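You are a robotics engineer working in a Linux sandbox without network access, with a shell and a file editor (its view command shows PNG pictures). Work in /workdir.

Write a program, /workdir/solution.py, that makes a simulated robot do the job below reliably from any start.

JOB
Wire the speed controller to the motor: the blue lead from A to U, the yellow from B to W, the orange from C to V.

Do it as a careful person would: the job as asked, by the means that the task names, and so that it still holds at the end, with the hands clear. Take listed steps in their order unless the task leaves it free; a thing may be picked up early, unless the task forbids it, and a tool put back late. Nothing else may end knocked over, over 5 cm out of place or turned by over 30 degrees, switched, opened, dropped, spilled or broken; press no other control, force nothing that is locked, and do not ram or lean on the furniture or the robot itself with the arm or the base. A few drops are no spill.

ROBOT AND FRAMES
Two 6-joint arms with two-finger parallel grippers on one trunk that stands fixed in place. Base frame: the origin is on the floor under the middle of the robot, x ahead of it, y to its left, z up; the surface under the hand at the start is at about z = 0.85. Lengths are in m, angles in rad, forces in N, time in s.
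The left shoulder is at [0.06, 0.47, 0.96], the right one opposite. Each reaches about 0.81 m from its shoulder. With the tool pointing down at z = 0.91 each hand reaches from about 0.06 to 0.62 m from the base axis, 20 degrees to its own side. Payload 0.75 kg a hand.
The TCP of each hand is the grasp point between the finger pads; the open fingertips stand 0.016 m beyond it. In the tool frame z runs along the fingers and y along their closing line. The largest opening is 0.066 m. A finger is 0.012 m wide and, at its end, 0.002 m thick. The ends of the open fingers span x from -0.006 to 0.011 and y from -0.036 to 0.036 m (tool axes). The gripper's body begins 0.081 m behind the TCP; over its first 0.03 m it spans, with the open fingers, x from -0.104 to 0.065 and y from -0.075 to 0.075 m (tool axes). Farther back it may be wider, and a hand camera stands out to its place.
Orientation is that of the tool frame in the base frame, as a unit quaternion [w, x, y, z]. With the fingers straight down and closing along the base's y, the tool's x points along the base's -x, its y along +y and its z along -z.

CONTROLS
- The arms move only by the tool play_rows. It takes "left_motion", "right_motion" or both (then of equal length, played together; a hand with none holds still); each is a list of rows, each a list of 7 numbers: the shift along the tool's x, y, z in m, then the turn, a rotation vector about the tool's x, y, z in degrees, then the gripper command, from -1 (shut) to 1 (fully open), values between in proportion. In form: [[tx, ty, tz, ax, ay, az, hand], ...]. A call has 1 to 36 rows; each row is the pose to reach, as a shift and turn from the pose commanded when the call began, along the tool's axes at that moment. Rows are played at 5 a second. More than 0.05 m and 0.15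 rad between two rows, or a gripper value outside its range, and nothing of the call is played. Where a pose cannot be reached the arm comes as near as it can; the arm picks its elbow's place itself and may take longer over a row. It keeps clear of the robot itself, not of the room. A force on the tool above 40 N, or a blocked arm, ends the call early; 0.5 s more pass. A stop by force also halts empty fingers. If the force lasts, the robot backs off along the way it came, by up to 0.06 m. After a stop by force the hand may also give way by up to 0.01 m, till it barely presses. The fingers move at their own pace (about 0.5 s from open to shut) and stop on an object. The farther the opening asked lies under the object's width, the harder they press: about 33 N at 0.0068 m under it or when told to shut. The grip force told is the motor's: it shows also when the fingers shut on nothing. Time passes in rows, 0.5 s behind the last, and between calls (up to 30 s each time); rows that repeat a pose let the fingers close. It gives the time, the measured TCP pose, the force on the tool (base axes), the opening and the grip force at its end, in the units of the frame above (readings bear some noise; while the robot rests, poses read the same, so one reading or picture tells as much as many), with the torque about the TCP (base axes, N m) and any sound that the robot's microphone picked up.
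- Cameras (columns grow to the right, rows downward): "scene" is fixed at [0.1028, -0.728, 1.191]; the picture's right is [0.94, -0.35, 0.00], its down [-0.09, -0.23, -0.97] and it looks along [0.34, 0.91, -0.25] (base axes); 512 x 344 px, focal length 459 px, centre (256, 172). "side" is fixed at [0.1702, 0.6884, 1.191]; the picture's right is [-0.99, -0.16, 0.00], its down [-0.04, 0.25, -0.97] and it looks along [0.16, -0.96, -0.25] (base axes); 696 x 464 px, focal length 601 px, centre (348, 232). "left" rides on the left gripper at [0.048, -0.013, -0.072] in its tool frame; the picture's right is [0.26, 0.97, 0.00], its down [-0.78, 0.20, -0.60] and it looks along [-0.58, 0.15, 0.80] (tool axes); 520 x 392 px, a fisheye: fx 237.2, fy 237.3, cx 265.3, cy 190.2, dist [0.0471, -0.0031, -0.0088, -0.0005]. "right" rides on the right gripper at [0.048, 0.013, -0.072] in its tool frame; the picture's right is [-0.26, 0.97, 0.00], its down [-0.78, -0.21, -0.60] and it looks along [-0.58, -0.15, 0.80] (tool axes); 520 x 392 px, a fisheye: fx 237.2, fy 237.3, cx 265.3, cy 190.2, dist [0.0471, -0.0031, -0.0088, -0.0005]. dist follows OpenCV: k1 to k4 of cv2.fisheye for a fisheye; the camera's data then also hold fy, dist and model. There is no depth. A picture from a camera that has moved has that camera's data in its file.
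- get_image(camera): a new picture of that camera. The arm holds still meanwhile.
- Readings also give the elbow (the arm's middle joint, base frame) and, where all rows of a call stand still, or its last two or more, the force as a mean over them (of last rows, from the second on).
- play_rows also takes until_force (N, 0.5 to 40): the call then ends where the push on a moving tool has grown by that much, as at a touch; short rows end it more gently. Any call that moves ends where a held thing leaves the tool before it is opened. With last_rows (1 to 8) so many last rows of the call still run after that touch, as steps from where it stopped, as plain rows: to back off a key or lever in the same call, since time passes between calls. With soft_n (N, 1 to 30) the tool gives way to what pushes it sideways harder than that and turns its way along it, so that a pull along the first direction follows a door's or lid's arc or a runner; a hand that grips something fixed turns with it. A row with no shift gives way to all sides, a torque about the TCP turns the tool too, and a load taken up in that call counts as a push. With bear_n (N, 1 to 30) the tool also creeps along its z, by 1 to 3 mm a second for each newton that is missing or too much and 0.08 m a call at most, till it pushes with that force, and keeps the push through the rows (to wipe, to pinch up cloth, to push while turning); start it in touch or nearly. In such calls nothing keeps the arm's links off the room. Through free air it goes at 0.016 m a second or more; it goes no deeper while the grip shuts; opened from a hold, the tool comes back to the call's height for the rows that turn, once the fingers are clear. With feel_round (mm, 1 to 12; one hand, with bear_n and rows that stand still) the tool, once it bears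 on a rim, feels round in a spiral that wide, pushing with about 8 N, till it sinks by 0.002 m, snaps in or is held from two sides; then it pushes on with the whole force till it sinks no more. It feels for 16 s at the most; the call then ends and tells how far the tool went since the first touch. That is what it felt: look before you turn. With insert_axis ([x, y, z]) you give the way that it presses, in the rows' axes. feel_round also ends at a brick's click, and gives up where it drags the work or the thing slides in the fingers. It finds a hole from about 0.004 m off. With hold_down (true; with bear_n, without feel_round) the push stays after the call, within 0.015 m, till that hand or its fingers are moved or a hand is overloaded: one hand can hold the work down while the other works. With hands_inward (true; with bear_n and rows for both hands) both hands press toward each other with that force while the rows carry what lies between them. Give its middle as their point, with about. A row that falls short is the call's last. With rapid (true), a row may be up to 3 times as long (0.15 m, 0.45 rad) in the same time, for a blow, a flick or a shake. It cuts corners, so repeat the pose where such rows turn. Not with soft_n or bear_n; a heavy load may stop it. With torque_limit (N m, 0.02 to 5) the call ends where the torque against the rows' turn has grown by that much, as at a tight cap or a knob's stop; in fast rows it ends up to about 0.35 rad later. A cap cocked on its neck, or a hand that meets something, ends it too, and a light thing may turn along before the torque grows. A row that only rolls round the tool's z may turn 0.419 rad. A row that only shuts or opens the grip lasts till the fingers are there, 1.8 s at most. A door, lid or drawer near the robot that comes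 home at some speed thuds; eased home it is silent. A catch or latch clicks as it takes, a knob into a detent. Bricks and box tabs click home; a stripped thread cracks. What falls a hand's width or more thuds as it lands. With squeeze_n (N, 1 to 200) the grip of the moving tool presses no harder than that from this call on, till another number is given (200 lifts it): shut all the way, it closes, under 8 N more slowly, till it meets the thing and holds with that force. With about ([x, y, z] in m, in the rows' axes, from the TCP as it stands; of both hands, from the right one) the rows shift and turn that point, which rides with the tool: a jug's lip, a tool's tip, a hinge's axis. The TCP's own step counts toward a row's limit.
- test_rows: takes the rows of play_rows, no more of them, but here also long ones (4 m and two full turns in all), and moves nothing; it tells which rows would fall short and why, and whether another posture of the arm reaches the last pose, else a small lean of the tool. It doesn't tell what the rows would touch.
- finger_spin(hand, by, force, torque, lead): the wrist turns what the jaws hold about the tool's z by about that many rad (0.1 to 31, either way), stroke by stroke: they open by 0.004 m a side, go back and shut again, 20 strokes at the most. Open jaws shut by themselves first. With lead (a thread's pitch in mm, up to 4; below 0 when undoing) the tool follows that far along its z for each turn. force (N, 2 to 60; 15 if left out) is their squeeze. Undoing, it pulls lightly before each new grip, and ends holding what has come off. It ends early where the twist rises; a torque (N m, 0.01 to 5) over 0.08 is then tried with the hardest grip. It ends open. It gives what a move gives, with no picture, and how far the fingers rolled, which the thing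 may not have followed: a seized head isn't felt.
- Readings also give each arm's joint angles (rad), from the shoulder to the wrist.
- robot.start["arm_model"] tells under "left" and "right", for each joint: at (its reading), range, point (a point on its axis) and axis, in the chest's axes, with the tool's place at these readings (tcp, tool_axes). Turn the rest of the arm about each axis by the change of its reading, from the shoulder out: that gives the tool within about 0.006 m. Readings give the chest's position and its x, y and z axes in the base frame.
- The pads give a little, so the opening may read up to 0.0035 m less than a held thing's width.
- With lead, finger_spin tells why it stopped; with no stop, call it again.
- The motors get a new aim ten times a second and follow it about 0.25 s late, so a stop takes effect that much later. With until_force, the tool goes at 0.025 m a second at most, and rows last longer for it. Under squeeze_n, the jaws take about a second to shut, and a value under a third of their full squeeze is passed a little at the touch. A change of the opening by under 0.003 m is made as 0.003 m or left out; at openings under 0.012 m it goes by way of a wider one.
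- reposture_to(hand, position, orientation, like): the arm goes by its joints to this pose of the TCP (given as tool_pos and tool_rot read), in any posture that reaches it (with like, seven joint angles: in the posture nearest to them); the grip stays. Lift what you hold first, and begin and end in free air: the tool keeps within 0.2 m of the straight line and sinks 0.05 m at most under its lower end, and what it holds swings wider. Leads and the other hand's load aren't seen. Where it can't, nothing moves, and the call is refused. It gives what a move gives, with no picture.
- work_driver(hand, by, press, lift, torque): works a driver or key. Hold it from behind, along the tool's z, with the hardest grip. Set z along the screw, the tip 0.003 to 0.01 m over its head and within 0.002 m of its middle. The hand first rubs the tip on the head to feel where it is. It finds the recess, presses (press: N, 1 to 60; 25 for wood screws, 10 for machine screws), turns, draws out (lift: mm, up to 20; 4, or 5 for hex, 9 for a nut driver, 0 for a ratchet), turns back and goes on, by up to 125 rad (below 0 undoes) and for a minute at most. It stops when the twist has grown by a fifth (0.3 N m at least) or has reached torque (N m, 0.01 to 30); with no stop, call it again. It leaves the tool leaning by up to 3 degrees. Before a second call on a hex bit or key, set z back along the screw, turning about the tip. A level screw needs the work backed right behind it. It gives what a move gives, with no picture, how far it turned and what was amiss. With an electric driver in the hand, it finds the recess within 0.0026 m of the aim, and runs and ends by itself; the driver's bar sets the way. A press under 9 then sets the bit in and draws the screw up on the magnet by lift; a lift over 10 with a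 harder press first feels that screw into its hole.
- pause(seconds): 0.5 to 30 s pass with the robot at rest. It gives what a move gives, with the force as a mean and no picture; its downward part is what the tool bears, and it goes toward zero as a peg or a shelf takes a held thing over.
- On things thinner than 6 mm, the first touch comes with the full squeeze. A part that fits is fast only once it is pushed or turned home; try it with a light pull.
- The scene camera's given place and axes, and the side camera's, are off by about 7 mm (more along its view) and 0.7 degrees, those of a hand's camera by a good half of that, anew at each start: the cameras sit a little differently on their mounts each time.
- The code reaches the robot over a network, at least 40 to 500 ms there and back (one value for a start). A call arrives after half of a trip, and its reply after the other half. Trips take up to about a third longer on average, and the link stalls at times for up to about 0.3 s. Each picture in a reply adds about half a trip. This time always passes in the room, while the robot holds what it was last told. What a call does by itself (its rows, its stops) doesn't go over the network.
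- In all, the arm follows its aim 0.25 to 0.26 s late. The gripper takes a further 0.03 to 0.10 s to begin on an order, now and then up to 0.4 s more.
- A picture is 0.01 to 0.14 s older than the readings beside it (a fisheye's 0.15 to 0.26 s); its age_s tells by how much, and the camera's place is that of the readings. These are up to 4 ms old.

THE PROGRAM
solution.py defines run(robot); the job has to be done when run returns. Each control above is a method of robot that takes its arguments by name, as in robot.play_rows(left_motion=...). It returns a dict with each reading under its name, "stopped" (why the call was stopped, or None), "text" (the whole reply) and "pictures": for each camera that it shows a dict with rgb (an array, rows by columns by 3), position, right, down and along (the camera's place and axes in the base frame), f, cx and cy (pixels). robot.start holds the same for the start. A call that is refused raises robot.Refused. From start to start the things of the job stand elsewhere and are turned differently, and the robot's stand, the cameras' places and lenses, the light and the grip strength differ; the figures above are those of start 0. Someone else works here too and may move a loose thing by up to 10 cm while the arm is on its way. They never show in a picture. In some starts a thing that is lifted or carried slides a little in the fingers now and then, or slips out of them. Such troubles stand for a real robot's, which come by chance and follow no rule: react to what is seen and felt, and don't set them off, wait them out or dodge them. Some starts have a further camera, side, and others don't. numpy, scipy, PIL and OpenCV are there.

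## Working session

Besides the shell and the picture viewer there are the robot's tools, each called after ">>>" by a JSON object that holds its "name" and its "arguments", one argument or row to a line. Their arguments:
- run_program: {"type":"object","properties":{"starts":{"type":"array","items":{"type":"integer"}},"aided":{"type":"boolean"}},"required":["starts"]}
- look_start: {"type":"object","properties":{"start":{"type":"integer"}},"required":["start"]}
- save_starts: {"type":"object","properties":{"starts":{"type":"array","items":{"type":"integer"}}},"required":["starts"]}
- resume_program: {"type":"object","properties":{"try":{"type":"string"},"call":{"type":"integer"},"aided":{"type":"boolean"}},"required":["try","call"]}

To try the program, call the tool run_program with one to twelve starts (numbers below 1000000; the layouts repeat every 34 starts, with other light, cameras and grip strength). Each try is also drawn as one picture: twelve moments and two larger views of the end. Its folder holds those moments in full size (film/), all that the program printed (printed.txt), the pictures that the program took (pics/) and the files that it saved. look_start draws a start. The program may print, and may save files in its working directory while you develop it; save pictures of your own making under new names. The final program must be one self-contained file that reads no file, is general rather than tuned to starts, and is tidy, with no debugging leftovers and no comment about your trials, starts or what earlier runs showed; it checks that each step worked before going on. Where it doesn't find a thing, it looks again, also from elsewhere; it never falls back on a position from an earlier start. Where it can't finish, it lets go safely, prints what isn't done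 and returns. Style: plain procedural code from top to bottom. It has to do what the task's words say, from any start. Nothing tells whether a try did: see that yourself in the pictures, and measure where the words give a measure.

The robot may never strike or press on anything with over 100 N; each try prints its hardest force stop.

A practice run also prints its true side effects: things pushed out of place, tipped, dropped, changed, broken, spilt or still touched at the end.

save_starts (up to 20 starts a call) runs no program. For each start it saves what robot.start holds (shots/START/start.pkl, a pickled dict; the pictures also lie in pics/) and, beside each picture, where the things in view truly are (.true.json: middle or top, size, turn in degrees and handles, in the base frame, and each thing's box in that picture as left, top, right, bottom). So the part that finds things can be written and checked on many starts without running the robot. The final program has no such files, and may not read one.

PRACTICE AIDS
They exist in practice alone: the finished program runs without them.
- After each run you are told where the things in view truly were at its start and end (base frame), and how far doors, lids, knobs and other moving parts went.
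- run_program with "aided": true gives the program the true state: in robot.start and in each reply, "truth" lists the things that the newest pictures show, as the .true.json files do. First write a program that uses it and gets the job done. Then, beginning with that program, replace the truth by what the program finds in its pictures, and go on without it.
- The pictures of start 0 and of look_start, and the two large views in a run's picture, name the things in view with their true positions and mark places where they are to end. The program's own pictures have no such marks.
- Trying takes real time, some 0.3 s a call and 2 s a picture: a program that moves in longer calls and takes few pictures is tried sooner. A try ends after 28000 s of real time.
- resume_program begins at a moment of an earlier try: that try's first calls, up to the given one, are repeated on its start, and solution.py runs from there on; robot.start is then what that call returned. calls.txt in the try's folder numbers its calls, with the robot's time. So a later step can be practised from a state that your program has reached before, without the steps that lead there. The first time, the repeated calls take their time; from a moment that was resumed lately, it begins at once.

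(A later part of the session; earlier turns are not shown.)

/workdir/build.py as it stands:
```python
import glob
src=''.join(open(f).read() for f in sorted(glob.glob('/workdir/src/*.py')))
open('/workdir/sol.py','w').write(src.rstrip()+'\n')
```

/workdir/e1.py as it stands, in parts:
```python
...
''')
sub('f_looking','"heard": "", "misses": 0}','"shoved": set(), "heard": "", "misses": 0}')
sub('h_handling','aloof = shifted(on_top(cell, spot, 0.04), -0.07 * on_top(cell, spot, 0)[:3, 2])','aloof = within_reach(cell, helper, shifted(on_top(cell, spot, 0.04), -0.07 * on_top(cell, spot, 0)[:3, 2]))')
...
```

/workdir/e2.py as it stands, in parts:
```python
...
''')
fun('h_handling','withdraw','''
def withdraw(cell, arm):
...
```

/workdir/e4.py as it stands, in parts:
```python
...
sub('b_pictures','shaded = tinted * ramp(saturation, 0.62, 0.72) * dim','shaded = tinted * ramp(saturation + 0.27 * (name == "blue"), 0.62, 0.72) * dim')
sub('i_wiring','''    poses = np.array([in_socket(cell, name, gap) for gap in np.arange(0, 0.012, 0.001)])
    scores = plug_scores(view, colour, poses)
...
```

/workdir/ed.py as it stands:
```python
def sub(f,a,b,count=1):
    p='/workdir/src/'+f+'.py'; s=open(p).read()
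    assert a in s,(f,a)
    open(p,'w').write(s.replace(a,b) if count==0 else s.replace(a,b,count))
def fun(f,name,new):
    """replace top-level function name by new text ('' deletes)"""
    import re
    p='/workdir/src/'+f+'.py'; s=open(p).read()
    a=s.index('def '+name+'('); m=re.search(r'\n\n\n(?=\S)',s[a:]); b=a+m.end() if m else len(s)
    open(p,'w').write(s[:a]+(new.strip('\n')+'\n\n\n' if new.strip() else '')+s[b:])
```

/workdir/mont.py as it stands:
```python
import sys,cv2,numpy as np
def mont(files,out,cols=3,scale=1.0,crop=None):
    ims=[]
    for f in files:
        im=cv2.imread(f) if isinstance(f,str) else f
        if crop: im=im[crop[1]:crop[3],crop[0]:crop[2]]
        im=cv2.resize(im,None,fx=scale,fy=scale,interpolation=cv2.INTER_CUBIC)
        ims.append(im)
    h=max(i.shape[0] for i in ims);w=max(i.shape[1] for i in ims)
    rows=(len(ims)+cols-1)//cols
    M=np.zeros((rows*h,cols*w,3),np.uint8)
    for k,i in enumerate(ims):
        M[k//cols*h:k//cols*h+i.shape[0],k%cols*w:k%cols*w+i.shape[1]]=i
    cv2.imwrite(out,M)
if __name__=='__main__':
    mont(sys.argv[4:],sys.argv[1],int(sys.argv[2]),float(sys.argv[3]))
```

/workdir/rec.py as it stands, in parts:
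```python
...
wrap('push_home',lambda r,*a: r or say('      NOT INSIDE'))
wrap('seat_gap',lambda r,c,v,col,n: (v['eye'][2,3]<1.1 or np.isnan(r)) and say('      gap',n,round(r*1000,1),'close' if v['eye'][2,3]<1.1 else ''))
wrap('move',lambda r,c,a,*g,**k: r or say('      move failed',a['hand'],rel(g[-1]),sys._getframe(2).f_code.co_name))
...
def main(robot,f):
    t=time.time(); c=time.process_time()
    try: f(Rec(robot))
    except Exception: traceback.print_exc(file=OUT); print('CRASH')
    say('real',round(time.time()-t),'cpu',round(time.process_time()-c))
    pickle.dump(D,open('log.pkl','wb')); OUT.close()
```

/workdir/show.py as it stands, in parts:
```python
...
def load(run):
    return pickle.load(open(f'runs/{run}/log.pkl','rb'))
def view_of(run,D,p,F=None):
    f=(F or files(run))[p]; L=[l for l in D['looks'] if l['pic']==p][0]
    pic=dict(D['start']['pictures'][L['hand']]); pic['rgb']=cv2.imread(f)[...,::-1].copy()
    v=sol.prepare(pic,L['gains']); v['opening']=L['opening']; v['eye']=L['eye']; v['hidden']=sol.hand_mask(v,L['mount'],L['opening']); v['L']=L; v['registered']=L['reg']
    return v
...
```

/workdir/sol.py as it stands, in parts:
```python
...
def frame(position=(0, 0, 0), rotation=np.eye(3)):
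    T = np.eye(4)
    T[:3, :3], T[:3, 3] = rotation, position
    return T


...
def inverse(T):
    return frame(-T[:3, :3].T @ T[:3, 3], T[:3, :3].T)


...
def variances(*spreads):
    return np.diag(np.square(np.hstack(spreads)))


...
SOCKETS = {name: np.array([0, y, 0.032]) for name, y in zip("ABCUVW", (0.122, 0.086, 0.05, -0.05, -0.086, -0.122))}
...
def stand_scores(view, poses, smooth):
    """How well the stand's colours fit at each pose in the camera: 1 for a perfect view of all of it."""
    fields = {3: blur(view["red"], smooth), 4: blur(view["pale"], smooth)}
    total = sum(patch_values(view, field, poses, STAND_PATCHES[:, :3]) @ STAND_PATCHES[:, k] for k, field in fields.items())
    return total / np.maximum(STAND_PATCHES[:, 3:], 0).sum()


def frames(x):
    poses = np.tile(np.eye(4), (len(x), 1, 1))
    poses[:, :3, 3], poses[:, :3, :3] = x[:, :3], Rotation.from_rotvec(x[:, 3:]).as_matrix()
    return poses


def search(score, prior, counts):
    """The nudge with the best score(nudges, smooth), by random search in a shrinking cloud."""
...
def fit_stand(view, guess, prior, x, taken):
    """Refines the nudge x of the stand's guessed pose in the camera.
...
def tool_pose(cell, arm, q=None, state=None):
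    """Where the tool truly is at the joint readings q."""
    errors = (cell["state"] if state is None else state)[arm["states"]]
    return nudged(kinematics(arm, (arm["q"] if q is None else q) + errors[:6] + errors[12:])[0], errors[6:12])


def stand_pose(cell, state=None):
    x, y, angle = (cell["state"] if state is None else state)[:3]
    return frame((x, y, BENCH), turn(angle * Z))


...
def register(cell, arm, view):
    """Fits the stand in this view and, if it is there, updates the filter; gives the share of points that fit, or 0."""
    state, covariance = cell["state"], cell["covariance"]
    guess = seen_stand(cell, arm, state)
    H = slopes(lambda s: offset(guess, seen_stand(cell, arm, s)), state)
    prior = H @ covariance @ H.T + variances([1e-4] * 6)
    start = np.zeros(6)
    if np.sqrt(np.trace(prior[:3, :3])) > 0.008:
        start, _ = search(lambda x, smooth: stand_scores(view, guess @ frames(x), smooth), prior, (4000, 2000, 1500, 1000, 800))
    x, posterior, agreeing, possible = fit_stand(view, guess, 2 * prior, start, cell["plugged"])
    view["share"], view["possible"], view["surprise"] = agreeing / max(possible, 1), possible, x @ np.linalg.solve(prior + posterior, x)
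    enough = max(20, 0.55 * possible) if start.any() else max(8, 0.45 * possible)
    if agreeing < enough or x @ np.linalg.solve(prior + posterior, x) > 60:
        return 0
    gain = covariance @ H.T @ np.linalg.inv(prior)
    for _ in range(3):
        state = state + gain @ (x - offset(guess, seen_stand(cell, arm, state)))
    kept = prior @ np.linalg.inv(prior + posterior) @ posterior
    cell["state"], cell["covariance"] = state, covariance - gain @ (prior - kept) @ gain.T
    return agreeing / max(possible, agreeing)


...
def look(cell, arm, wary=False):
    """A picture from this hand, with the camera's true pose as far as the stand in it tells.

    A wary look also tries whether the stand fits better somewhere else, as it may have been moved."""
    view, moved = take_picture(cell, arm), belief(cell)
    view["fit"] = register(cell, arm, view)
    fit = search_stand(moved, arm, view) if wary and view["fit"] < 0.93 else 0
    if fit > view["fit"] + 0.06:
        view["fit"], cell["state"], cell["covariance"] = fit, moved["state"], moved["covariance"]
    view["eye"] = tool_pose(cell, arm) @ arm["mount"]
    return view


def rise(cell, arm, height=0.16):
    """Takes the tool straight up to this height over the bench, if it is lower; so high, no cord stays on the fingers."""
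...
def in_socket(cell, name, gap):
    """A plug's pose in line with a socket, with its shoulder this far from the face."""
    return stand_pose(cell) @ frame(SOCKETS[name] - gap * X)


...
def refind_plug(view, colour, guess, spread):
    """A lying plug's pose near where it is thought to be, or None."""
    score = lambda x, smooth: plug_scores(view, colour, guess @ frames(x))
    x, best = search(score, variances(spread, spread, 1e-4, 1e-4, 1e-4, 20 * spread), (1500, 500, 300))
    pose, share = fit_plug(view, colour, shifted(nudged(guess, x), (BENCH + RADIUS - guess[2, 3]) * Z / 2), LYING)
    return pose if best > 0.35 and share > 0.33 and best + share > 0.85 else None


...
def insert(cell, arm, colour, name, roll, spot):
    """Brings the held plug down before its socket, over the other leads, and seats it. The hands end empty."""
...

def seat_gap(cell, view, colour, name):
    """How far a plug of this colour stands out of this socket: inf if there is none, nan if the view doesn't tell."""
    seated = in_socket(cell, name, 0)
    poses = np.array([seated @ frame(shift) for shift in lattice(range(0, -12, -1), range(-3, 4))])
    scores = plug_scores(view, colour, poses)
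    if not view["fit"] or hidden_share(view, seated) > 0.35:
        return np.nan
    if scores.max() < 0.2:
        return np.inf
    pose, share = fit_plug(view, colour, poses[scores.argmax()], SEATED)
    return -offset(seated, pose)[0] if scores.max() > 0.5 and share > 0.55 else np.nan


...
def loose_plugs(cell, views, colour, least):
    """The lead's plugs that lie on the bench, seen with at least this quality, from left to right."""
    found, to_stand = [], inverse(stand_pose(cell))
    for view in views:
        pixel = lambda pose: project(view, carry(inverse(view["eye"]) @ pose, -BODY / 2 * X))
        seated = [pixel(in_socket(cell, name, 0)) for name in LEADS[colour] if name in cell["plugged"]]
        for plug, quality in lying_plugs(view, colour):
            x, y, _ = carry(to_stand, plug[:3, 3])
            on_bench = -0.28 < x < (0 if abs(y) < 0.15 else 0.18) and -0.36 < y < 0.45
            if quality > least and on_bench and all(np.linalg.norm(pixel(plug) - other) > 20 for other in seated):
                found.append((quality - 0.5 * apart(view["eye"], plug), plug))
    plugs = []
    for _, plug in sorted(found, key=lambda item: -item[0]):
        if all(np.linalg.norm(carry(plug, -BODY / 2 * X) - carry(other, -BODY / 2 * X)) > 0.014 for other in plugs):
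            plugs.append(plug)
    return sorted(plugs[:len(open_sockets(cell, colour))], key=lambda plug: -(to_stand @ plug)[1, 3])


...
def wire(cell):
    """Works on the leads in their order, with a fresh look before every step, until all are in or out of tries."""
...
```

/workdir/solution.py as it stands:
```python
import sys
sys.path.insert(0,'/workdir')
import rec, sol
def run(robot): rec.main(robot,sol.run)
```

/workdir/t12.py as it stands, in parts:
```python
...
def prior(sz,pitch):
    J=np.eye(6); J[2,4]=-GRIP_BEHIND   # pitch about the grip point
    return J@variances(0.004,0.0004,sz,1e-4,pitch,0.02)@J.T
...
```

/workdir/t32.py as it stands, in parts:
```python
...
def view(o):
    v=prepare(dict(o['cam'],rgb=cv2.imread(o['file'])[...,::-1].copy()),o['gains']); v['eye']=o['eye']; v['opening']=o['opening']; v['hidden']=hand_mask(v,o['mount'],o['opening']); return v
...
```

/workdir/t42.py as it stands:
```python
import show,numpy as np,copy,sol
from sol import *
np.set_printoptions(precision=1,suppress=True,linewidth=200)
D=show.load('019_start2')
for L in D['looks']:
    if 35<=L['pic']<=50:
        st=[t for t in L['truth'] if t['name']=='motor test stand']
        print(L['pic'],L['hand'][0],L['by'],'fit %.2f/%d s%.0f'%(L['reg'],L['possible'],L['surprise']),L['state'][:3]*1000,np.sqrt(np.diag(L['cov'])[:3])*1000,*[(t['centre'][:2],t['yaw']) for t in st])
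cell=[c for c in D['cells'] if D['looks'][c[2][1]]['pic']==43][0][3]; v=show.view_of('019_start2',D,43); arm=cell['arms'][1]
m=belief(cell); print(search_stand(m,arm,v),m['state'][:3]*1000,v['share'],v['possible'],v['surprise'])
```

```bash
cd /workdir && cat >> t42.py <<'E'
g=inverse(v['eye'])@v['L']['stand']
for dy in range(-4,17,2):
    T=g@frame((0,dy/1000,0))
    x,post,ag,po=fit_stand(v,T,variances([0.005]*3,[0.01]*3),np.zeros(6),cell['plugged'])
    print(dy,[round(float(stand_scores(v,T[None],s)[0]),3) for s in (3,1)],ag,po,(dy+x[1]*1000).round(1))
E
python3 t42.py | tail -11; python3 show.py 019_start2 43 45 -c 2 -s 4 -f -z 215,120,395,220
```

```text
-4 [0.31, 0.354] 49 60 -0.0
-2 [0.314, 0.362] 49 60 -0.0
0 [0.312, 0.36] 54 52 11.6
2 [0.309, 0.351] 54 52 11.6
4 [0.304, 0.335] 54 52 11.7
6 [0.298, 0.326] 54 52 11.7
8 [0.291, 0.333] 54 52 11.7
10 [0.283, 0.334] 54 52 11.7
12 [0.274, 0.315] 54 52 11.8
14 [0.266, 0.292] 54 52 11.8
16 [0.259, 0.284] 54 52 11.8
```

View /workdir/v/a.png

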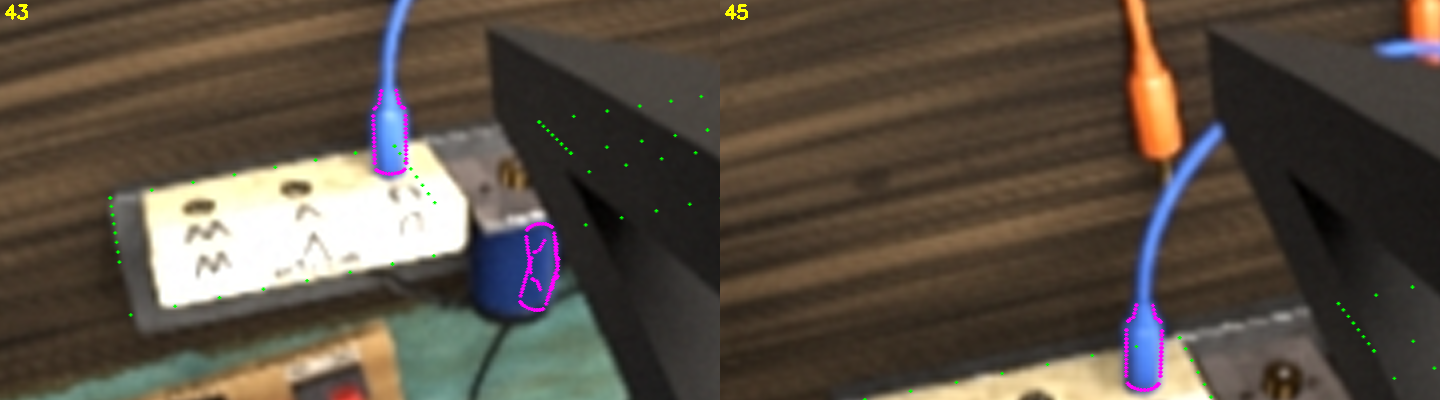

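```bash
cd /workdir && cat > e5.py <<'E'
from ed import *
sub('f_looking','''    start = np.zeros(6)
    if np.sqrt(np.trace(prior[:3, :3])) > 0.008:
        start, _ = search(lambda x, smooth: stand_scores(view, guess @ frames(x), smooth), prior, (4000, 2000, 1500, 1000, 800))
    x, posterior, agreeing, possible = fit_stand(view, guess, 2 * prior, start, cell["plugged"])
''','''    starts, vague = [np.zeros(6)], np.sqrt(np.trace(prior[:3, :3])) > 0.008
    if vague:
        found, _ = search(lambda x, smooth: stand_scores(view, guess @ frames(x), smooth), prior, (4000, 2000, 1500, 1000, 800))
        starts = [found + (0, aside, 0, 0, 0, 0) for aside in (0, -0.008, 0.008)]
    fits = [fit_stand(view, guess, 2 * prior, start, cell["plugged"]) for start in starts]
    x, posterior, agreeing, possible = max(fits, key=lambda fit: fit[2] - 0.3 * fit[3])
''')
sub('f_looking','if start.any() else','if vague else')
sub('h_handling','return pose if best > 0.35 and share > 0.33 and best + share > 0.85 else None','return pose if best > 0.15 and share > 0.33 and best + share > 0.85 else None')
E
python3 e5.py && python3 build.py && python3 t42.py | sed -n 17p; cat > resume.py <<'E'
"""resume.py RUN CALL: writes solution.py that goes on from the survey logged at that call"""
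import sys
run,call=sys.argv[1],int(sys.argv[2])
open('/workdir/solution.py','w').write(f'''import sys,pickle
sys.path.insert(0,'/workdir')
import rec, sol
def go(robot):
    cell=[c for c in pickle.load(open('/workdir/runs/{run}/log.pkl','rb'))['cells'] if c[0]=={call}][0][3]
    cell['robot']=robot; cell.setdefault('shoved',set()); {sys.argv[3] if len(sys.argv)>3 else 'pass'}
    rec.LIMIT=robot.start['time']+{sys.argv[4] if len(sys.argv)>4 else 400}
    rec.D['start']['pictures']=pickle.load(open('/workdir/runs/{run}/log.pkl','rb'))['start']['pictures']
    sol.wire(cell)
def run(robot): rec.main(robot,go)
''')
E
python3 resume.py 019_start22 462 "pass" 330; cat solution.py | head -12
```

```text
1.0 [502.9  90.7 -32.5] 1.0384615384615385 52 1.340452809863997
import sys,pickle
sys.path.insert(0,'/workdir')
import rec, sol
def go(robot):
    cell=[c for c in pickle.load(open('/workdir/runs/019_start22/log.pkl','rb'))['cells'] if c[0]==462][0][3]
    cell['robot']=robot; cell.setdefault('shoved',set()); pass
    rec.LIMIT=robot.start['time']+330
    rec.D['start']['pictures']=pickle.load(open('/workdir/runs/019_start22/log.pkl','rb'))['start']['pictures']
    sol.wire(cell)
def run(robot): rec.main(robot,go)
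```

```bash
cd /workdir && cat > e6.py <<'E'
from ed import *
sub('f_looking','''    view["eye"] = tool_pose(cell, arm) @ arm["mount"]
    return view


def rise''','''    view["eye"], view["stand"] = tool_pose(cell, arm) @ arm["mount"], stand_pose(cell)
    return view


def rise''')
sub('i_wiring','def seat_gap(cell, view, colour, name):','def seat_gap(view, colour, name):')
sub('i_wiring','seated = in_socket(cell, name, 0)\n','seated = view["stand"] @ frame(SOCKETS[name])\n')
sub('i_wiring','seat_gap(cell, ','seat_gap(',0)
sub('i_wiring','pixel(in_socket(cell, name, 0))','pixel(view["stand"] @ frame(SOCKETS[name]))')
E
python3 e6.py && python3 build.py && sed -i "s/wrap('seat_gap',lambda r,c,v,col,n:/wrap('seat_gap',lambda r,v,col,n:/" rec.py && sed -i "s/v\['L'\]=L;/v['L']=L; v['stand']=L['stand']; v['fit']=L['reg'];/" show.py && python3 -c "import rec" && rm -f trace.txt
```

```text
(no output)
```

>>> {"name": "resume_program", "arguments": {
  "try": "019_start22",
  "call": 462,
  "aided": true
}}

```text
start 22: the program ran to its end; ended at 1155 s after 172 calls; force stops 2, the hardest at 55 N; side effects: mt yellow lead is still touched; mt orange lead is still touched; mt blue lead is still touched; picture: runs/020_start22/film.png
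truly, at the start (base frame, m): yellow lead middle [0.233, 0.089, 0.854]; yellow plug middle [0.312, 0.135, 0.856], turned -90.0 degrees; yellow plug middle [0.313, 0.043, 0.856], turned -91.0 degrees; orange lead middle [0.26, 0.116, 0.853]; orange plug middle [0.335, 0.17, 0.856], turned -85.0 degrees; orange plug middle [0.343, 0.074, 0.856], turned -86.0 degrees; blue lead middle [0.243, -0.106, 0.853]; blue plug middle [0.32, -0.055, 0.856], turned -88.0 degrees; blue plug middle [0.324, -0.151, 0.856], turned -88.0 degrees; motor test stand middle [0.438, 0.074, 0.883], turned -89.0 degrees; receiver switch middle [0.513, -0.046, 0.873], slid to 0.0 (shut 0.0, open 0.01); servo test board middle [0.545, -0.09, 0.872], turned -84.0 degrees; servo arm middle [0.577, -0.132, 0.899], turned to -0.0 degrees (shut -50.0, open 50.0); cover screw middle [0.488, 0.387, 0.854], turned 3.0 degrees; cover screw middle [0.499, 0.388, 0.854], turned 3.0 degrees; cover screw middle [0.511, 0.388, 0.854], turned 3.0 degrees
truly, at the end (base frame, m): yellow lead middle [0.344, 0.142, 0.886]; yellow plug middle [0.369, 0.177, 0.884], turned -105.0 degrees; yellow plug middle [0.337, 0.058, 0.856], turned -161.0 degrees; orange lead middle [0.297, 0.074, 0.868]; orange plug middle [0.357, 0.142, 0.886], turned -103.0 degrees; orange plug middle [0.339, 0.013, 0.856], turned -104.0 degrees; blue lead middle [0.321, 0.123, 0.878]; blue plug middle [0.379, 0.211, 0.883], turned -104.0 degrees; blue plug middle [0.333, 0.046, 0.89], turned -105.0 degrees; motor test stand middle [0.387, 0.083, 0.889], turned -105.0 degrees; servo test board middle [0.545, -0.09, 0.872], turned -84.0 degrees; cover screw middle [0.488, 0.387, 0.854], turned 3.0 degrees; cover screw middle [0.499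, 0.388, 0.854], turned 3.0 degrees; cover screw middle [0.511, 0.388, 0.854], turned 3.0 degrees; cover screw middle [0.523, 0.389, 0.854], turned 3.0 degrees; tester button middle [0.667, 0.013, 0.89], slid to -0.0 (shut 0.0, open 0.003)
truly, parts that move: receiver switch slides from 0 (shut) to 10 (open) mm: 0 at the start, 0 to 0 on the way, 0 at the end; servo arm turns from -50 (shut) to 50 (open) degrees: -0 at the start, -0 to -0 on the way, -0 at the end; tester button slides from 0 (shut) to 3 (open) mm: -0 at the start, -0 to -0 on the way, -0 at the end
CRASH
```

```bash
cd /workdir && cut -c1-210 runs/020_start22/trace.txt | head -50; python3 top.py 020_start22 all
```

```text
[7 p2 827s]       gap U 1.3 close
[11 p3 836s]       gap C 3.3 close
[11 p3 836s] SURVEY UABC stand [403.4  69.7  16.9] {'C': np.float64(0.003307952760719768)}
[11 p3 836s]    yellow (-97,-17,6 -82d)
[11 p3 836s]   DRAW OUT (-97,-17,6 -82d)
[17 p6 850s]       refind failed 0.003 0.06
[18 p6 851s]       shut on 0.0
[21 p6 858s]   drawn True
[29 p9 872s]       gap U 1.3 close
[33 p10 881s]       gap C 3.7 close
[33 p10 881s] SURVEY UABC stand [403.8  70.   15.9] {'C': np.float64(0.003730495962354863)}
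[33 p10 881s]    yellow (-91,-63,5 -99d)
[33 p10 881s]   pick l (-91,-63,5 -99d) (0.26, 0.0) run-up 0
[42 p14 897s]       not held 0.4 0.0111 pitch -0.23
[42 p14 897s]   set down (-96,-68,3 -98d)
[46 p14 906s]     PICK FAILED
[53 p17 919s]       gap U 1.3 close
[57 p18 928s]       gap C 3.6 close
[57 p18 928s] SURVEY UABC stand [404.4  70.   16.6] {'C': np.float64(0.0036408267998359056)}
[57 p18 928s]    yellow (-88,-47,8 -88d)
[57 p18 928s]   pick l (-88,-47,8 -88d) (0.26, 0.0) run-up 0
[66 p22 943s]       not held 0.29 0.012 pitch -0.24
[66 p22 943s]   set down (-111,-49,3 -85d)
[71 p22 951s]     PICK FAILED
[74 p23 957s]       unreg l 0.23/131 s50
[74 p23 957s]       STAND JUMP [ -49.8   37.8 -342.1]
[79 p25 969s]       gap C 4.1 close
[83 p26 977s]       gap V inf close
[83 p26 977s] SURVEY UABC stand [ 354.8  106.  -318.2] {'C': np.float64(0.004059900840711228)}
[83 p26 977s]    yellow (-38,15,7 -17d)
[83 p26 977s]   DRAW OUT (-38,15,7 -17d)
[91 p29 995s]       refind failed 0.003 0.08
[92 p29 996s]    !! play_rows stopped in row 1 (left hand): the force on the tool passed its limit at 55 N (the readings are from after the stop); the commanded pose is now the measured one None []
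[92 p29 996s]       shut on 0.0
[95 p29 1002s]   drawn True
[103 p32 1016s]       gap U 1.5 close
[107 p33 1025s]       gap C 3.7 close
[111 p34 1033s]       gap V inf close
[111 p34 1033s] SURVEY UABC stand [ 357.   104.  -335.2] {'C': np.float64(0.0037382238265309398)}
[111 p34 1033s]    yellow (-28,8,7 -16d)
[111 p34 1033s]   DRAW OUT (-28,8,7 -16d)
[123 p38 1054s]       shut on 0.0021
[126 p38 1062s]   drawn True
[134 p41 1076s]       gap U 1.6 close
[138 p42 1085s]       gap C 3.8 close
[142 p43 1094s]       gap V inf close
[142 p43 1094s] SURVEY UABC stand [ 351.1  108.9 -348. ] {'C': np.float64(0.0038015465672561755)}
[142 p43 1094s]    yellow (-8,-24,8 -25d)
[142 p43 1094s]   DRAW OUT (-8,-24,8 -25d)
[146 p44 1103s]       unreg l 0.41/27 s5
```

View /workdir/v/a.png

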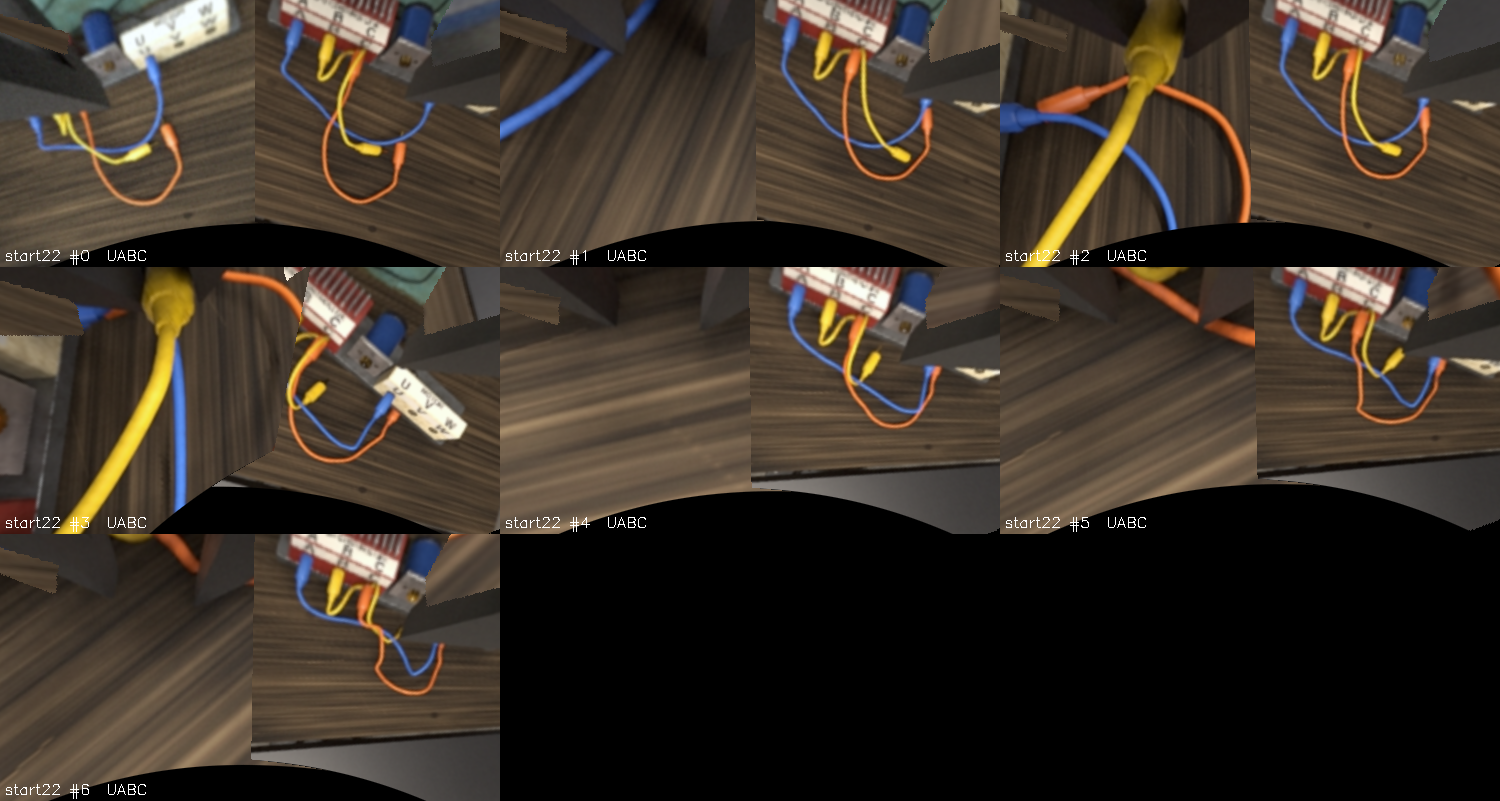

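```bash
cd /workdir && ls && wc -l src/*.py && cat src/a_geometry.py src/b_pictures.py src/c_stand.py
```

```text
G.pkl
MN.pkl
__pycache__
an1.py
an2.py
br.py
build.py
crops.py
dev.py
dev_solution.py
e1.py
e2.py
e3.py
e4.py
e5.py
e6.py
ed.py
fing.pkl
fing.py
fing2.py
kin.py
lay.pkl
lay.py
mont.py
old_g_handling.py
per.py
pics
rec.py
resume.py
runs
shots
show.py
sol.py
solution.py
src
src_v3
src_v4
src_v5
src_v6
st1.py
st2.py
st3.pkl
st3.py
st4.pkl
st4.py
st5.py
start0
summ.py
t1.pkl
t1.py
t1.txt
t10.py
t11.py
t12.py
t13.py
t14.py
t15.py
t16.py
t17.py
t18.py
t19.py
t2.py
t20.py
t21.py
t22.py
t23.pkl
t23.py
t24.py
t25.py
t26.pkl
t26.py
t27.py
t28.py
t29.py
t3.py
t30.py
t31.pkl
t31.py
t32.py
t33.py
t34.py
t35.py
t36.py
t37.py
t38.pkl
t38.py
t39.py
t4.py
t40.py
t41.py
t42.py
t5.py
t6.py
t7.py
t8.py
t9.py
top.py
tr.py
tr.sh
v
va.py
vb.py
vc.py
vd.py
ve.py
vis.py
zoom.py
   89 src/a_geometry.py
  141 src/b_pictures.py
  124 src/c_stand.py
   92 src/d_plugs.py
  252 src/e_arms.py
  143 src/f_looking.py
  145 src/g_planning.py
  303 src/h_handling.py
  175 src/i_wiring.py
 1464 total
from itertools import product

import cv2
import numpy as np
from scipy.ndimage import map_coordinates
from scipy.spatial.transform import Rotation

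LEADS = {"blue": "AU", "yellow": "BW", "orange": "CV"}
BENCH, SPAN = 0.85, 0.19
X, Y, Z = np.eye(3)


# ------------------------------------------------------------------ geometry

def frame(position=(0, 0, 0), rotation=np.eye(3)):
    T = np.eye(4)
    T[:3, :3], T[:3, 3] = rotation, position
    return T


def turn(vector):
    return cv2.Rodrigues(np.array(vector, float))[0]


def turn_vector(R):
    return Rotation.from_matrix(R).as_rotvec()


def inverse(T):
    return frame(-T[:3, :3].T @ T[:3, 3], T[:3, :3].T)


def carry(T, points):
    return np.asarray(points, float) @ T[:3, :3].T + T[:3, 3]


def nudged(T, x):
    """T shifted by x[:3] and turned by x[3:], both along its own axes."""
    return T @ frame(x[:3], turn(x[3:]))


def shifted(T, shift):
    return frame(T[:3, 3] + shift, T[:3, :3])


def offset(T, goal):
    """The nudge that takes T to goal."""
    D = inverse(T) @ goal
    return np.r_[D[:3, 3], turn_vector(D[:3, :3])]


def heading(T):
    return np.arctan2(T[1, 0], T[0, 0])


def apart(a, b):
    """The distance between two frames' origins."""
    return np.linalg.norm(a[:3, 3] - b[:3, 3])


def unit(v):
    v = np.asarray(v, float)
    return v / (np.linalg.norm(v, axis=-1, keepdims=True) + 1e-12)


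def between(a, b, count, start=0.0, stop=1.0):
    return np.asarray(a) + np.linspace(start, stop, count)[:, None] * np.subtract(b, a)


def slopes(function, x):
    here = function(x)
    return np.stack([(function(x + 1e-5 * e) - here) / 1e-5 for e in np.eye(len(x))], 1)


def least_squares(residuals, x, prior, scale, rounds=3):
    """Robust Gauss-Newton under a zero-mean prior covariance; gives x and its covariance."""
    information = np.linalg.inv(prior)
    for _ in range(rounds):
        r, J = residuals(x), slopes(residuals, x)
        weight = (1 + (r / scale) ** 2) ** -1.5
        H = J.T @ (J * weight[:, None]) + information
        x = x - np.linalg.solve(H, J.T @ (weight * r) + information @ x)
    return x, np.linalg.inv(H)


def variances(*spreads):
    return np.diag(np.square(np.hstack(spreads)))


# ------------------------------------------------------------------ pictures

HUES = {"blue": (200, 240), "yellow": (37, 66), "orange": (13, 33), "red": (-20, 12)}
CONTRASTS = {"blue": (-1, 0, 1), "yellow": (0.5, 0.5, -1), "orange": (1, 0, -1), "red": (1, -1, 0)}
PURITY = {"blue": 0.3, "yellow": 0.42, "orange": 0.42}

# Outline of one finger in the tool frame, y counted outward from the pad.
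TIP_BACK, TIP_FRONT = np.array([0.0051, 0.0006, 0.0218]), np.array([-0.0042, -0.0001, 0.0193])
ROOT_FRONT, KNUCKLE = np.array([-0.0319, 0.0077, -0.055]), np.array([0.0149, 0.0237, -0.0293])
FINGER_BULGE = KNUCKLE + np.array([[0.004, 0, -0.002], [0.01, 0.004, -0.008], [0.02, 0.05, -0.02],
                                   [0, 0.07, -0.06], [-0.03, 0.03, -0.085]])
FINGER_OUTLINES = ([ROOT_FRONT, TIP_FRONT, TIP_BACK, KNUCKLE, *FINGER_BULGE],
                   [ROOT_FRONT, TIP_FRONT, TIP_BACK, (0.018, 0.006, -0.05)])


def blur(image, sigma):
    return cv2.GaussianBlur(image.astype(np.float32), (0, 0), sigma)


def ramp(value, low, high):
    return np.clip((value - low) / (high - low), 0, 1).astype(np.float32)


def disc(size):
    return cv2.getStructuringElement(cv2.MORPH_ELLIPSE, (size, size))


def sample(field, pixels, outside=0.0):
    return map_coordinates(field, [pixels[..., 1], pixels[..., 0]], order=1, cval=outside)


def camera_pose(picture):
    axes = np.array([picture["right"], picture["down"], picture["along"]]).T
    return frame(picture["position"], Rotation.from_matrix(axes).as_matrix())


def project(view, points):
    """Fisheye pixels of points that are given in the camera's frame."""
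    x, y, z = points[..., 0], points[..., 1], points[..., 2]
    r = np.hypot(x, y) + 1e-12
    angle, k = np.arctan2(r, z), view["dist"]
    s = np.minimum(angle * angle, 2)
    scale = angle * (1 + s * (k[0] + s * (k[1] + s * (k[2] + s * k[3])))) / r
    return np.stack([view["cx"] + view["f"] * x * scale, view["cy"] + view["fy"] * y * scale], -1)


def prepare(picture, gains):
    """A picture together with the colour maps that the searches use."""
    view = dict(picture)
    rgb = blur(picture["rgb"], 0.6) * np.float32(gains) / 255
    hue, saturation, value = cv2.split(cv2.cvtColor(rgb, cv2.COLOR_RGB2HSV))
    hue, dim, maps = (hue + 60) % 360 - 60, ramp(value, 0.1, 0.2), {}
    for name, (low, high) in HUES.items():
        tinted = ramp(hue, low - 3, low + 3) * ramp(-hue, -high - 3, -high + 3)
        lit = tinted * ramp(saturation, 0.45, 0.6) * (dim if name == "red" else ramp(value, 0.28, 0.48))
        shaded = tinted * ramp(saturation + 0.27 * (name == "blue"), 0.62, 0.72) * dim
        gleaming = tinted * ramp(saturation, 0.2, 0.3) * ramp(value, 0.7, 0.85) * cv2.dilate(lit, disc(5))
        view[name] = maps[name] = np.maximum.reduce([lit, shaded, gleaming])
    for colour in LEADS:
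        # A lead ends where its colour has fallen to half, and it goes on underneath where another one crosses it.
        contrast = rgb @ np.float32(CONTRASTS[colour])
        bare = maps[colour] * ramp(contrast / np.maximum(cv2.dilate(contrast, disc(5)), 0.01), 0.4, 0.7)
        others = cv2.dilate(np.maximum.reduce([maps[other] for other in LEADS if other != colour]), disc(5))
        view[colour] = np.maximum(bare, 0.85 * np.minimum(others, cv2.morphologyEx(maps[colour], cv2.MORPH_CLOSE, disc(23))))
    view["pale"] = ramp(rgb.min(2), 0.2, 0.36) * ramp(rgb[..., 0] - rgb[..., 2], -0.12, -0.04) * ramp(-saturation, -0.62, -0.5)
    view["colour"], view["hidden"] = rgb, np.zeros(hue.shape, np.float32)
    return view


def unmasked(view):
    return dict(view, hidden=0 * view["hidden"])


def finger_points(points, side, opening):
    return (np.asarray(points, float) + opening / 2 * Y) * (1, side, 1)


def outline_mask(view, T, corners):
    """The pixels inside a ring of corners that T takes into the camera's frame."""
    path = np.vstack([between(a, b, 12) for a, b in zip(corners, np.roll(corners, -1, 0))])
    mask = np.zeros(view["hidden"].shape, np.uint8)
    return cv2.fillPoly(mask, [np.round(project(view, carry(T, path))).astype(np.int32)], 1)


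def hand_mask(view, mount, opening):
    """The pixels that show the hand itself or lie outside the lens."""
    rows, columns = np.indices(view["hidden"].shape)
    mask = np.hypot(columns - view["cx"], rows - view["cy"]) > 1.07 * view["f"]
    for side in (-1, 1):
        for outline in FINGER_OUTLINES:
            mask |= outline_mask(view, inverse(mount), finger_points(outline, side, opening)) > 0
    return mask.astype(np.float32)


def match_edges(view, T, points, along, outward, field, reach, least):
    """Rows (point, normal, pixel) for the edge points at which the field falls outward within reach."""
    pixels = project(view, carry(T, points))
    normals = unit(project(view, carry(T, points + 1e-4 * along)) - pixels)[:, ::-1] * (1, -1)
    normals *= np.sign(((project(view, carry(T, points + 1e-4 * outward)) - pixels) * normals).sum(1))[:, None]
    steps = np.arange(-reach - 1.25, reach + 1.3, 0.25)
    profile = sample(field, pixels[:, None] + steps[None, :, None] * normals[:, None])
    fall, steps = profile[:, :-10] - profile[:, 10:], steps[5:-5]
    best = np.argmax(fall * (1 - 0.3 * (steps / reach) ** 2), 1)
    peak = fall[np.arange(len(best)), best]
    weight = np.maximum(fall - 0.6 * peak[:, None], 0) * (np.abs(steps - steps[best, None]) < 2.1) + 1e-12
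    found = pixels + (weight @ steps / weight.sum(1))[:, None] * normals
    good = (peak > least) & (best > 0) & (best < len(steps) - 1)
    for step in (-2.5, 2.5):
        good &= sample(view["hidden"], found + step * normals, 1.0) < 0.1
    return np.hstack([points, normals, found])[good]


def misfit(view, T, rows):
    return ((project(view, carry(T, rows[:, :3])) - rows[:, 5:7]) * rows[:, 3:5]).sum(1)


def match_fingers(view, mount, reach):
    """Rows that tie the fingers' outlines to a picture with a light background."""
    darkness = -np.log(view["colour"].max(2) + 0.12) if reach > 5 else -view["colour"].max(2)
    rows = []
    for side in (-1, 1):
        knuckle, back, front, root = finger_points([KNUCKLE, TIP_BACK, TIP_FRONT, ROOT_FRONT], side, view["opening"])
        edges = [(knuckle, back, between(knuckle, back, 14, 0.2, 0.93), X)]
        if side * mount[1, 3] < 0 or view["opening"] > 0.05:
            edges += [(back, front, between(back, front, 4, 0.25, 0.75), Z - side * Y),
                      (front, root, between(front, root, 16, 0.06, 0.95), -side * Y)]
        for a, b, points, outward in edges:
            rows.append(match_edges(view, inverse(mount), points, unit(b - a), outward, darkness, reach, 0.1))
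    return np.vstack(rows)


def fit_mount(views, mount):
    """Where the camera sits on the hand, and the share of outline points that agree."""
    x = np.zeros(6)
    for reach in (22, 14, 8, 4, 3):
        matches = [match_fingers(view, nudged(mount, x), reach) for view in views]
        residuals = lambda x: np.hstack([misfit(v, inverse(nudged(mount, x)), m) for v, m in zip(views, matches)]) / 0.5
        x, _ = least_squares(residuals, x, variances([0.004] * 3, [0.007] * 3), reach / 1.5)
    return nudged(mount, x), (np.abs(residuals(x)) < 2).sum() / (55 * len(views))


# ------------------------------------------------------------------ the test stand
# Its frame: origin on the bench under the middle of the socket faces, x into them, y to the left, z up.

SOCKETS = {name: np.array([0, y, 0.032]) for name, y in zip("ABCUVW", (0.122, 0.086, 0.05, -0.05, -0.086, -0.122))}
INNER, OUTER, FOOT, TOP, BLOCK_DEPTH = 0.0308, 0.1412, 0.0141, 0.058, 0.0225
LABEL_LOW, LABEL_HIGH = 0.0416, 0.0563

# Straight edges: the two ends, the outward side, and the mix of red, green and blue that falls there.
STAND_EDGES = [
    ((0, INNER, LABEL_LOW), (0, OUTER, LABEL_LOW), -Z, (0, 1, 0)),
    ((0, INNER, LABEL_HIGH), (0, OUTER, LABEL_HIGH), Z, (0, 1, 0)),
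    ((0.022, INNER, TOP), (0.022, OUTER, TOP), X, (0, 1, 0)),
    ((0, INNER, FOOT), (0, OUTER, FOOT), -Z, CONTRASTS["red"]),
    ((0, INNER, FOOT), (0, INNER, LABEL_LOW), -Y, CONTRASTS["red"]),
    ((0, OUTER, FOOT), (0, OUTER, LABEL_LOW), Y, CONTRASTS["red"]),
    ((0, -INNER, FOOT), (0, -OUTER, FOOT), -Z, (1, 0, 0)),
    ((BLOCK_DEPTH, -INNER, TOP), (BLOCK_DEPTH, -OUTER, TOP), X, (1, 0, 0)),
    ((0, -INNER, FOOT), (0, -INNER, TOP), Y, (1, 0, 0)),
    ((0, -OUTER, FOOT), (0, -OUTER, TOP), -Y, (1, 0, 0))]


def stand_patches():
    """Points on and round the stand, each with how much red and how much pale speak for it there."""
    rows = [(*centre, -2, -2) for centre in SOCKETS.values()]
    for y in np.arange(0.036, 0.14, 0.009):
        rows += [(0, y, 0.019, 1, -1), (0, y, 0.024, 1, -1), (0, y, 0.039, 0.5, -0.5), (0, -y, 0.019, -1, 1),
                 (0, -y, 0.024, -1, 1), (0, -y, 0.040, -1, 1), (0.034, -y, TOP, -0.5, -0.5)]
        for side in (-y, y):
            rows += [(0, side, 0.046, -1, 1), (0, side, 0.054, -1, 1), (0.01, side, TOP, -1, 1),
                     (0, side, 0.008, -1, -1), (-0.012, side, 0, -1, -1)]
    for z in np.arange(0.016, 0.054, 0.005):
        rows += [(0, y, z, -1, -1) for y in (-0.152, -0.145, -0.018, 0.018, 0.145, 0.152)]
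    return np.array(rows)


STAND_PATCHES = stand_patches()


def patch_values(view, field, poses, points):
    """The field at these points for each of many poses, nought where they are hidden."""
    poses, points = poses.astype(np.float32), points.astype(np.float32)
    pixels = project(view, points @ poses[:, :3, :3].transpose(0, 2, 1) + poses[:, None, :3, 3])
    return cv2.remap(field * (1 - view["hidden"]), pixels.astype(np.float32), None, cv2.INTER_LINEAR)


def stand_scores(view, poses, smooth):
    """How well the stand's colours fit at each pose in the camera: 1 for a perfect view of all of it."""
    fields = {3: blur(view["red"], smooth), 4: blur(view["pale"], smooth)}
    total = sum(patch_values(view, field, poses, STAND_PATCHES[:, :3]) @ STAND_PATCHES[:, k] for k, field in fields.items())
    return total / np.maximum(STAND_PATCHES[:, 3:], 0).sum()


def frames(x):
    poses = np.tile(np.eye(4), (len(x), 1, 1))
    poses[:, :3, 3], poses[:, :3, :3] = x[:, :3], Rotation.from_rotvec(x[:, 3:]).as_matrix()
    return poses


def search(score, prior, counts):
    """The nudge with the best score(nudges, smooth), by random search in a shrinking cloud."""
    random, root = np.random.default_rng(0), np.linalg.cholesky(prior)
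    seeds = np.zeros((1, 6))
    for count, size, smooth in zip(counts, (1.3, 0.4, 0.25, 0.12, 0.06), (3, 2.5, 2, 1.5, 1)):
        z = np.vstack([seeds, seeds[random.integers(len(seeds), size=count)] + size * random.normal(size=(count, 6))])
        scores = score(z @ root.T, smooth)
        order = np.argsort(0.004 * (z ** 2).sum(1) - scores)
        seeds = z[order[:15]]
    return root @ seeds[0], scores[order[0]]


def match_socket(view, T, centre, reach):
    """The pixel at which a socket shows, searched within reach (m) on its face, or None."""
    cell, half = 0.00025, 30
    span = half + int(reach / cell)
    across, up = np.meshgrid(*[np.arange(-span, span + 1) * cell] * 2)
    pixels = project(view, carry(T, centre + np.stack([0 * up, across, up], -1)))
    shown, patch = sample(view["hidden"], pixels, 1.0) < 0.1, sample(view["colour"][..., 0], pixels)
    radius = np.hypot(across, up)[span - half:span + half + 1, span - half:span + half + 1]
    pattern = np.select([radius < 0.0022, radius < 0.0032, radius < 0.0041, radius < 0.0062], [0.05, 0.85, 0.1, 0.45], 1.0)
    pixel_size, mask = np.linalg.norm(carry(T, centre)) / view["f"] / cell, np.float32(radius < 0.0075)
    best, found = 0.6, None
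    for soft in (0.8, 1.4):
        scores = cv2.matchTemplate(patch, blur(pattern, soft * pixel_size), cv2.TM_CCOEFF_NORMED, mask=mask)
        scores = np.nan_to_num(scores, posinf=0, neginf=0)
        row, column = np.unravel_index(scores.argmax(), scores.shape)
        inside = 0 < min(row, column) and max(row, column) < len(scores) - 1
        whole = shown[row:row + 2 * half + 1, column:column + 2 * half + 1][radius < 0.0062].mean() > 0.97
        if inside and whole and scores[row, column] > best:
            fine = [(a - c) / (2 * (a - 2 * b + c) - 1e-9) for a, b, c in
                    (scores[row, column - 1:column + 2], scores[row - 1:row + 2, column])]
            spot = centre + cell * np.array([0, column + fine[0] + half - span, row + fine[1] + half - span])
            best, found = scores[row, column], project(view, carry(T, spot))
    return found


def match_stand(view, T, reach, taken):
    """Rows that tie the stand's edges and free sockets to the picture, and how many might have."""
    eye, rows, possible = inverse(T)[:3, 3], [np.zeros((0, 7))], 0
    for a, b, outward, mix in STAND_EDGES:
        if outward[1] and (eye - a) @ outward > -0.003 or outward[0] and eye[2] < TOP + 0.03:
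            continue
        count = int(np.linalg.norm(np.subtract(b, a)) / 0.005)
        points = between(a, b, count, 0.6 / count, 1 - 0.6 / count)
        possible += (sample(view["hidden"], project(view, carry(T, points)), 1.0) < 0.1).sum()
        field = view["colour"] @ np.float32(mix)
        rows.append(match_edges(view, T, points, unit(np.subtract(b, a)), outward, field, reach, 0.06))
    for name, centre in SOCKETS.items():
        pixel = None if name in taken else match_socket(view, T, centre, 0.0007 * reach + 0.0005)
        if pixel is not None:
            rows.append([[*centre, 2.5, 0, *pixel], [*centre, 0, 2.5, *pixel]])
    return np.vstack(rows), possible


def fit_stand(view, guess, prior, x, taken):
    """Refines the nudge x of the stand's guessed pose in the camera.

    Gives it with its covariance, the number of points that agree and the number that might have."""
    for reach in (7, 4, 2.5, 2):
        rows, possible = match_stand(view, nudged(guess, x), reach, taken)
        residuals = lambda x: misfit(view, nudged(guess, x), rows) / 0.7
        x, covariance = least_squares(residuals, x, prior, reach / 1.4)
    return x, covariance, (np.abs(residuals(x)) < 1.5).sum(), possible
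```

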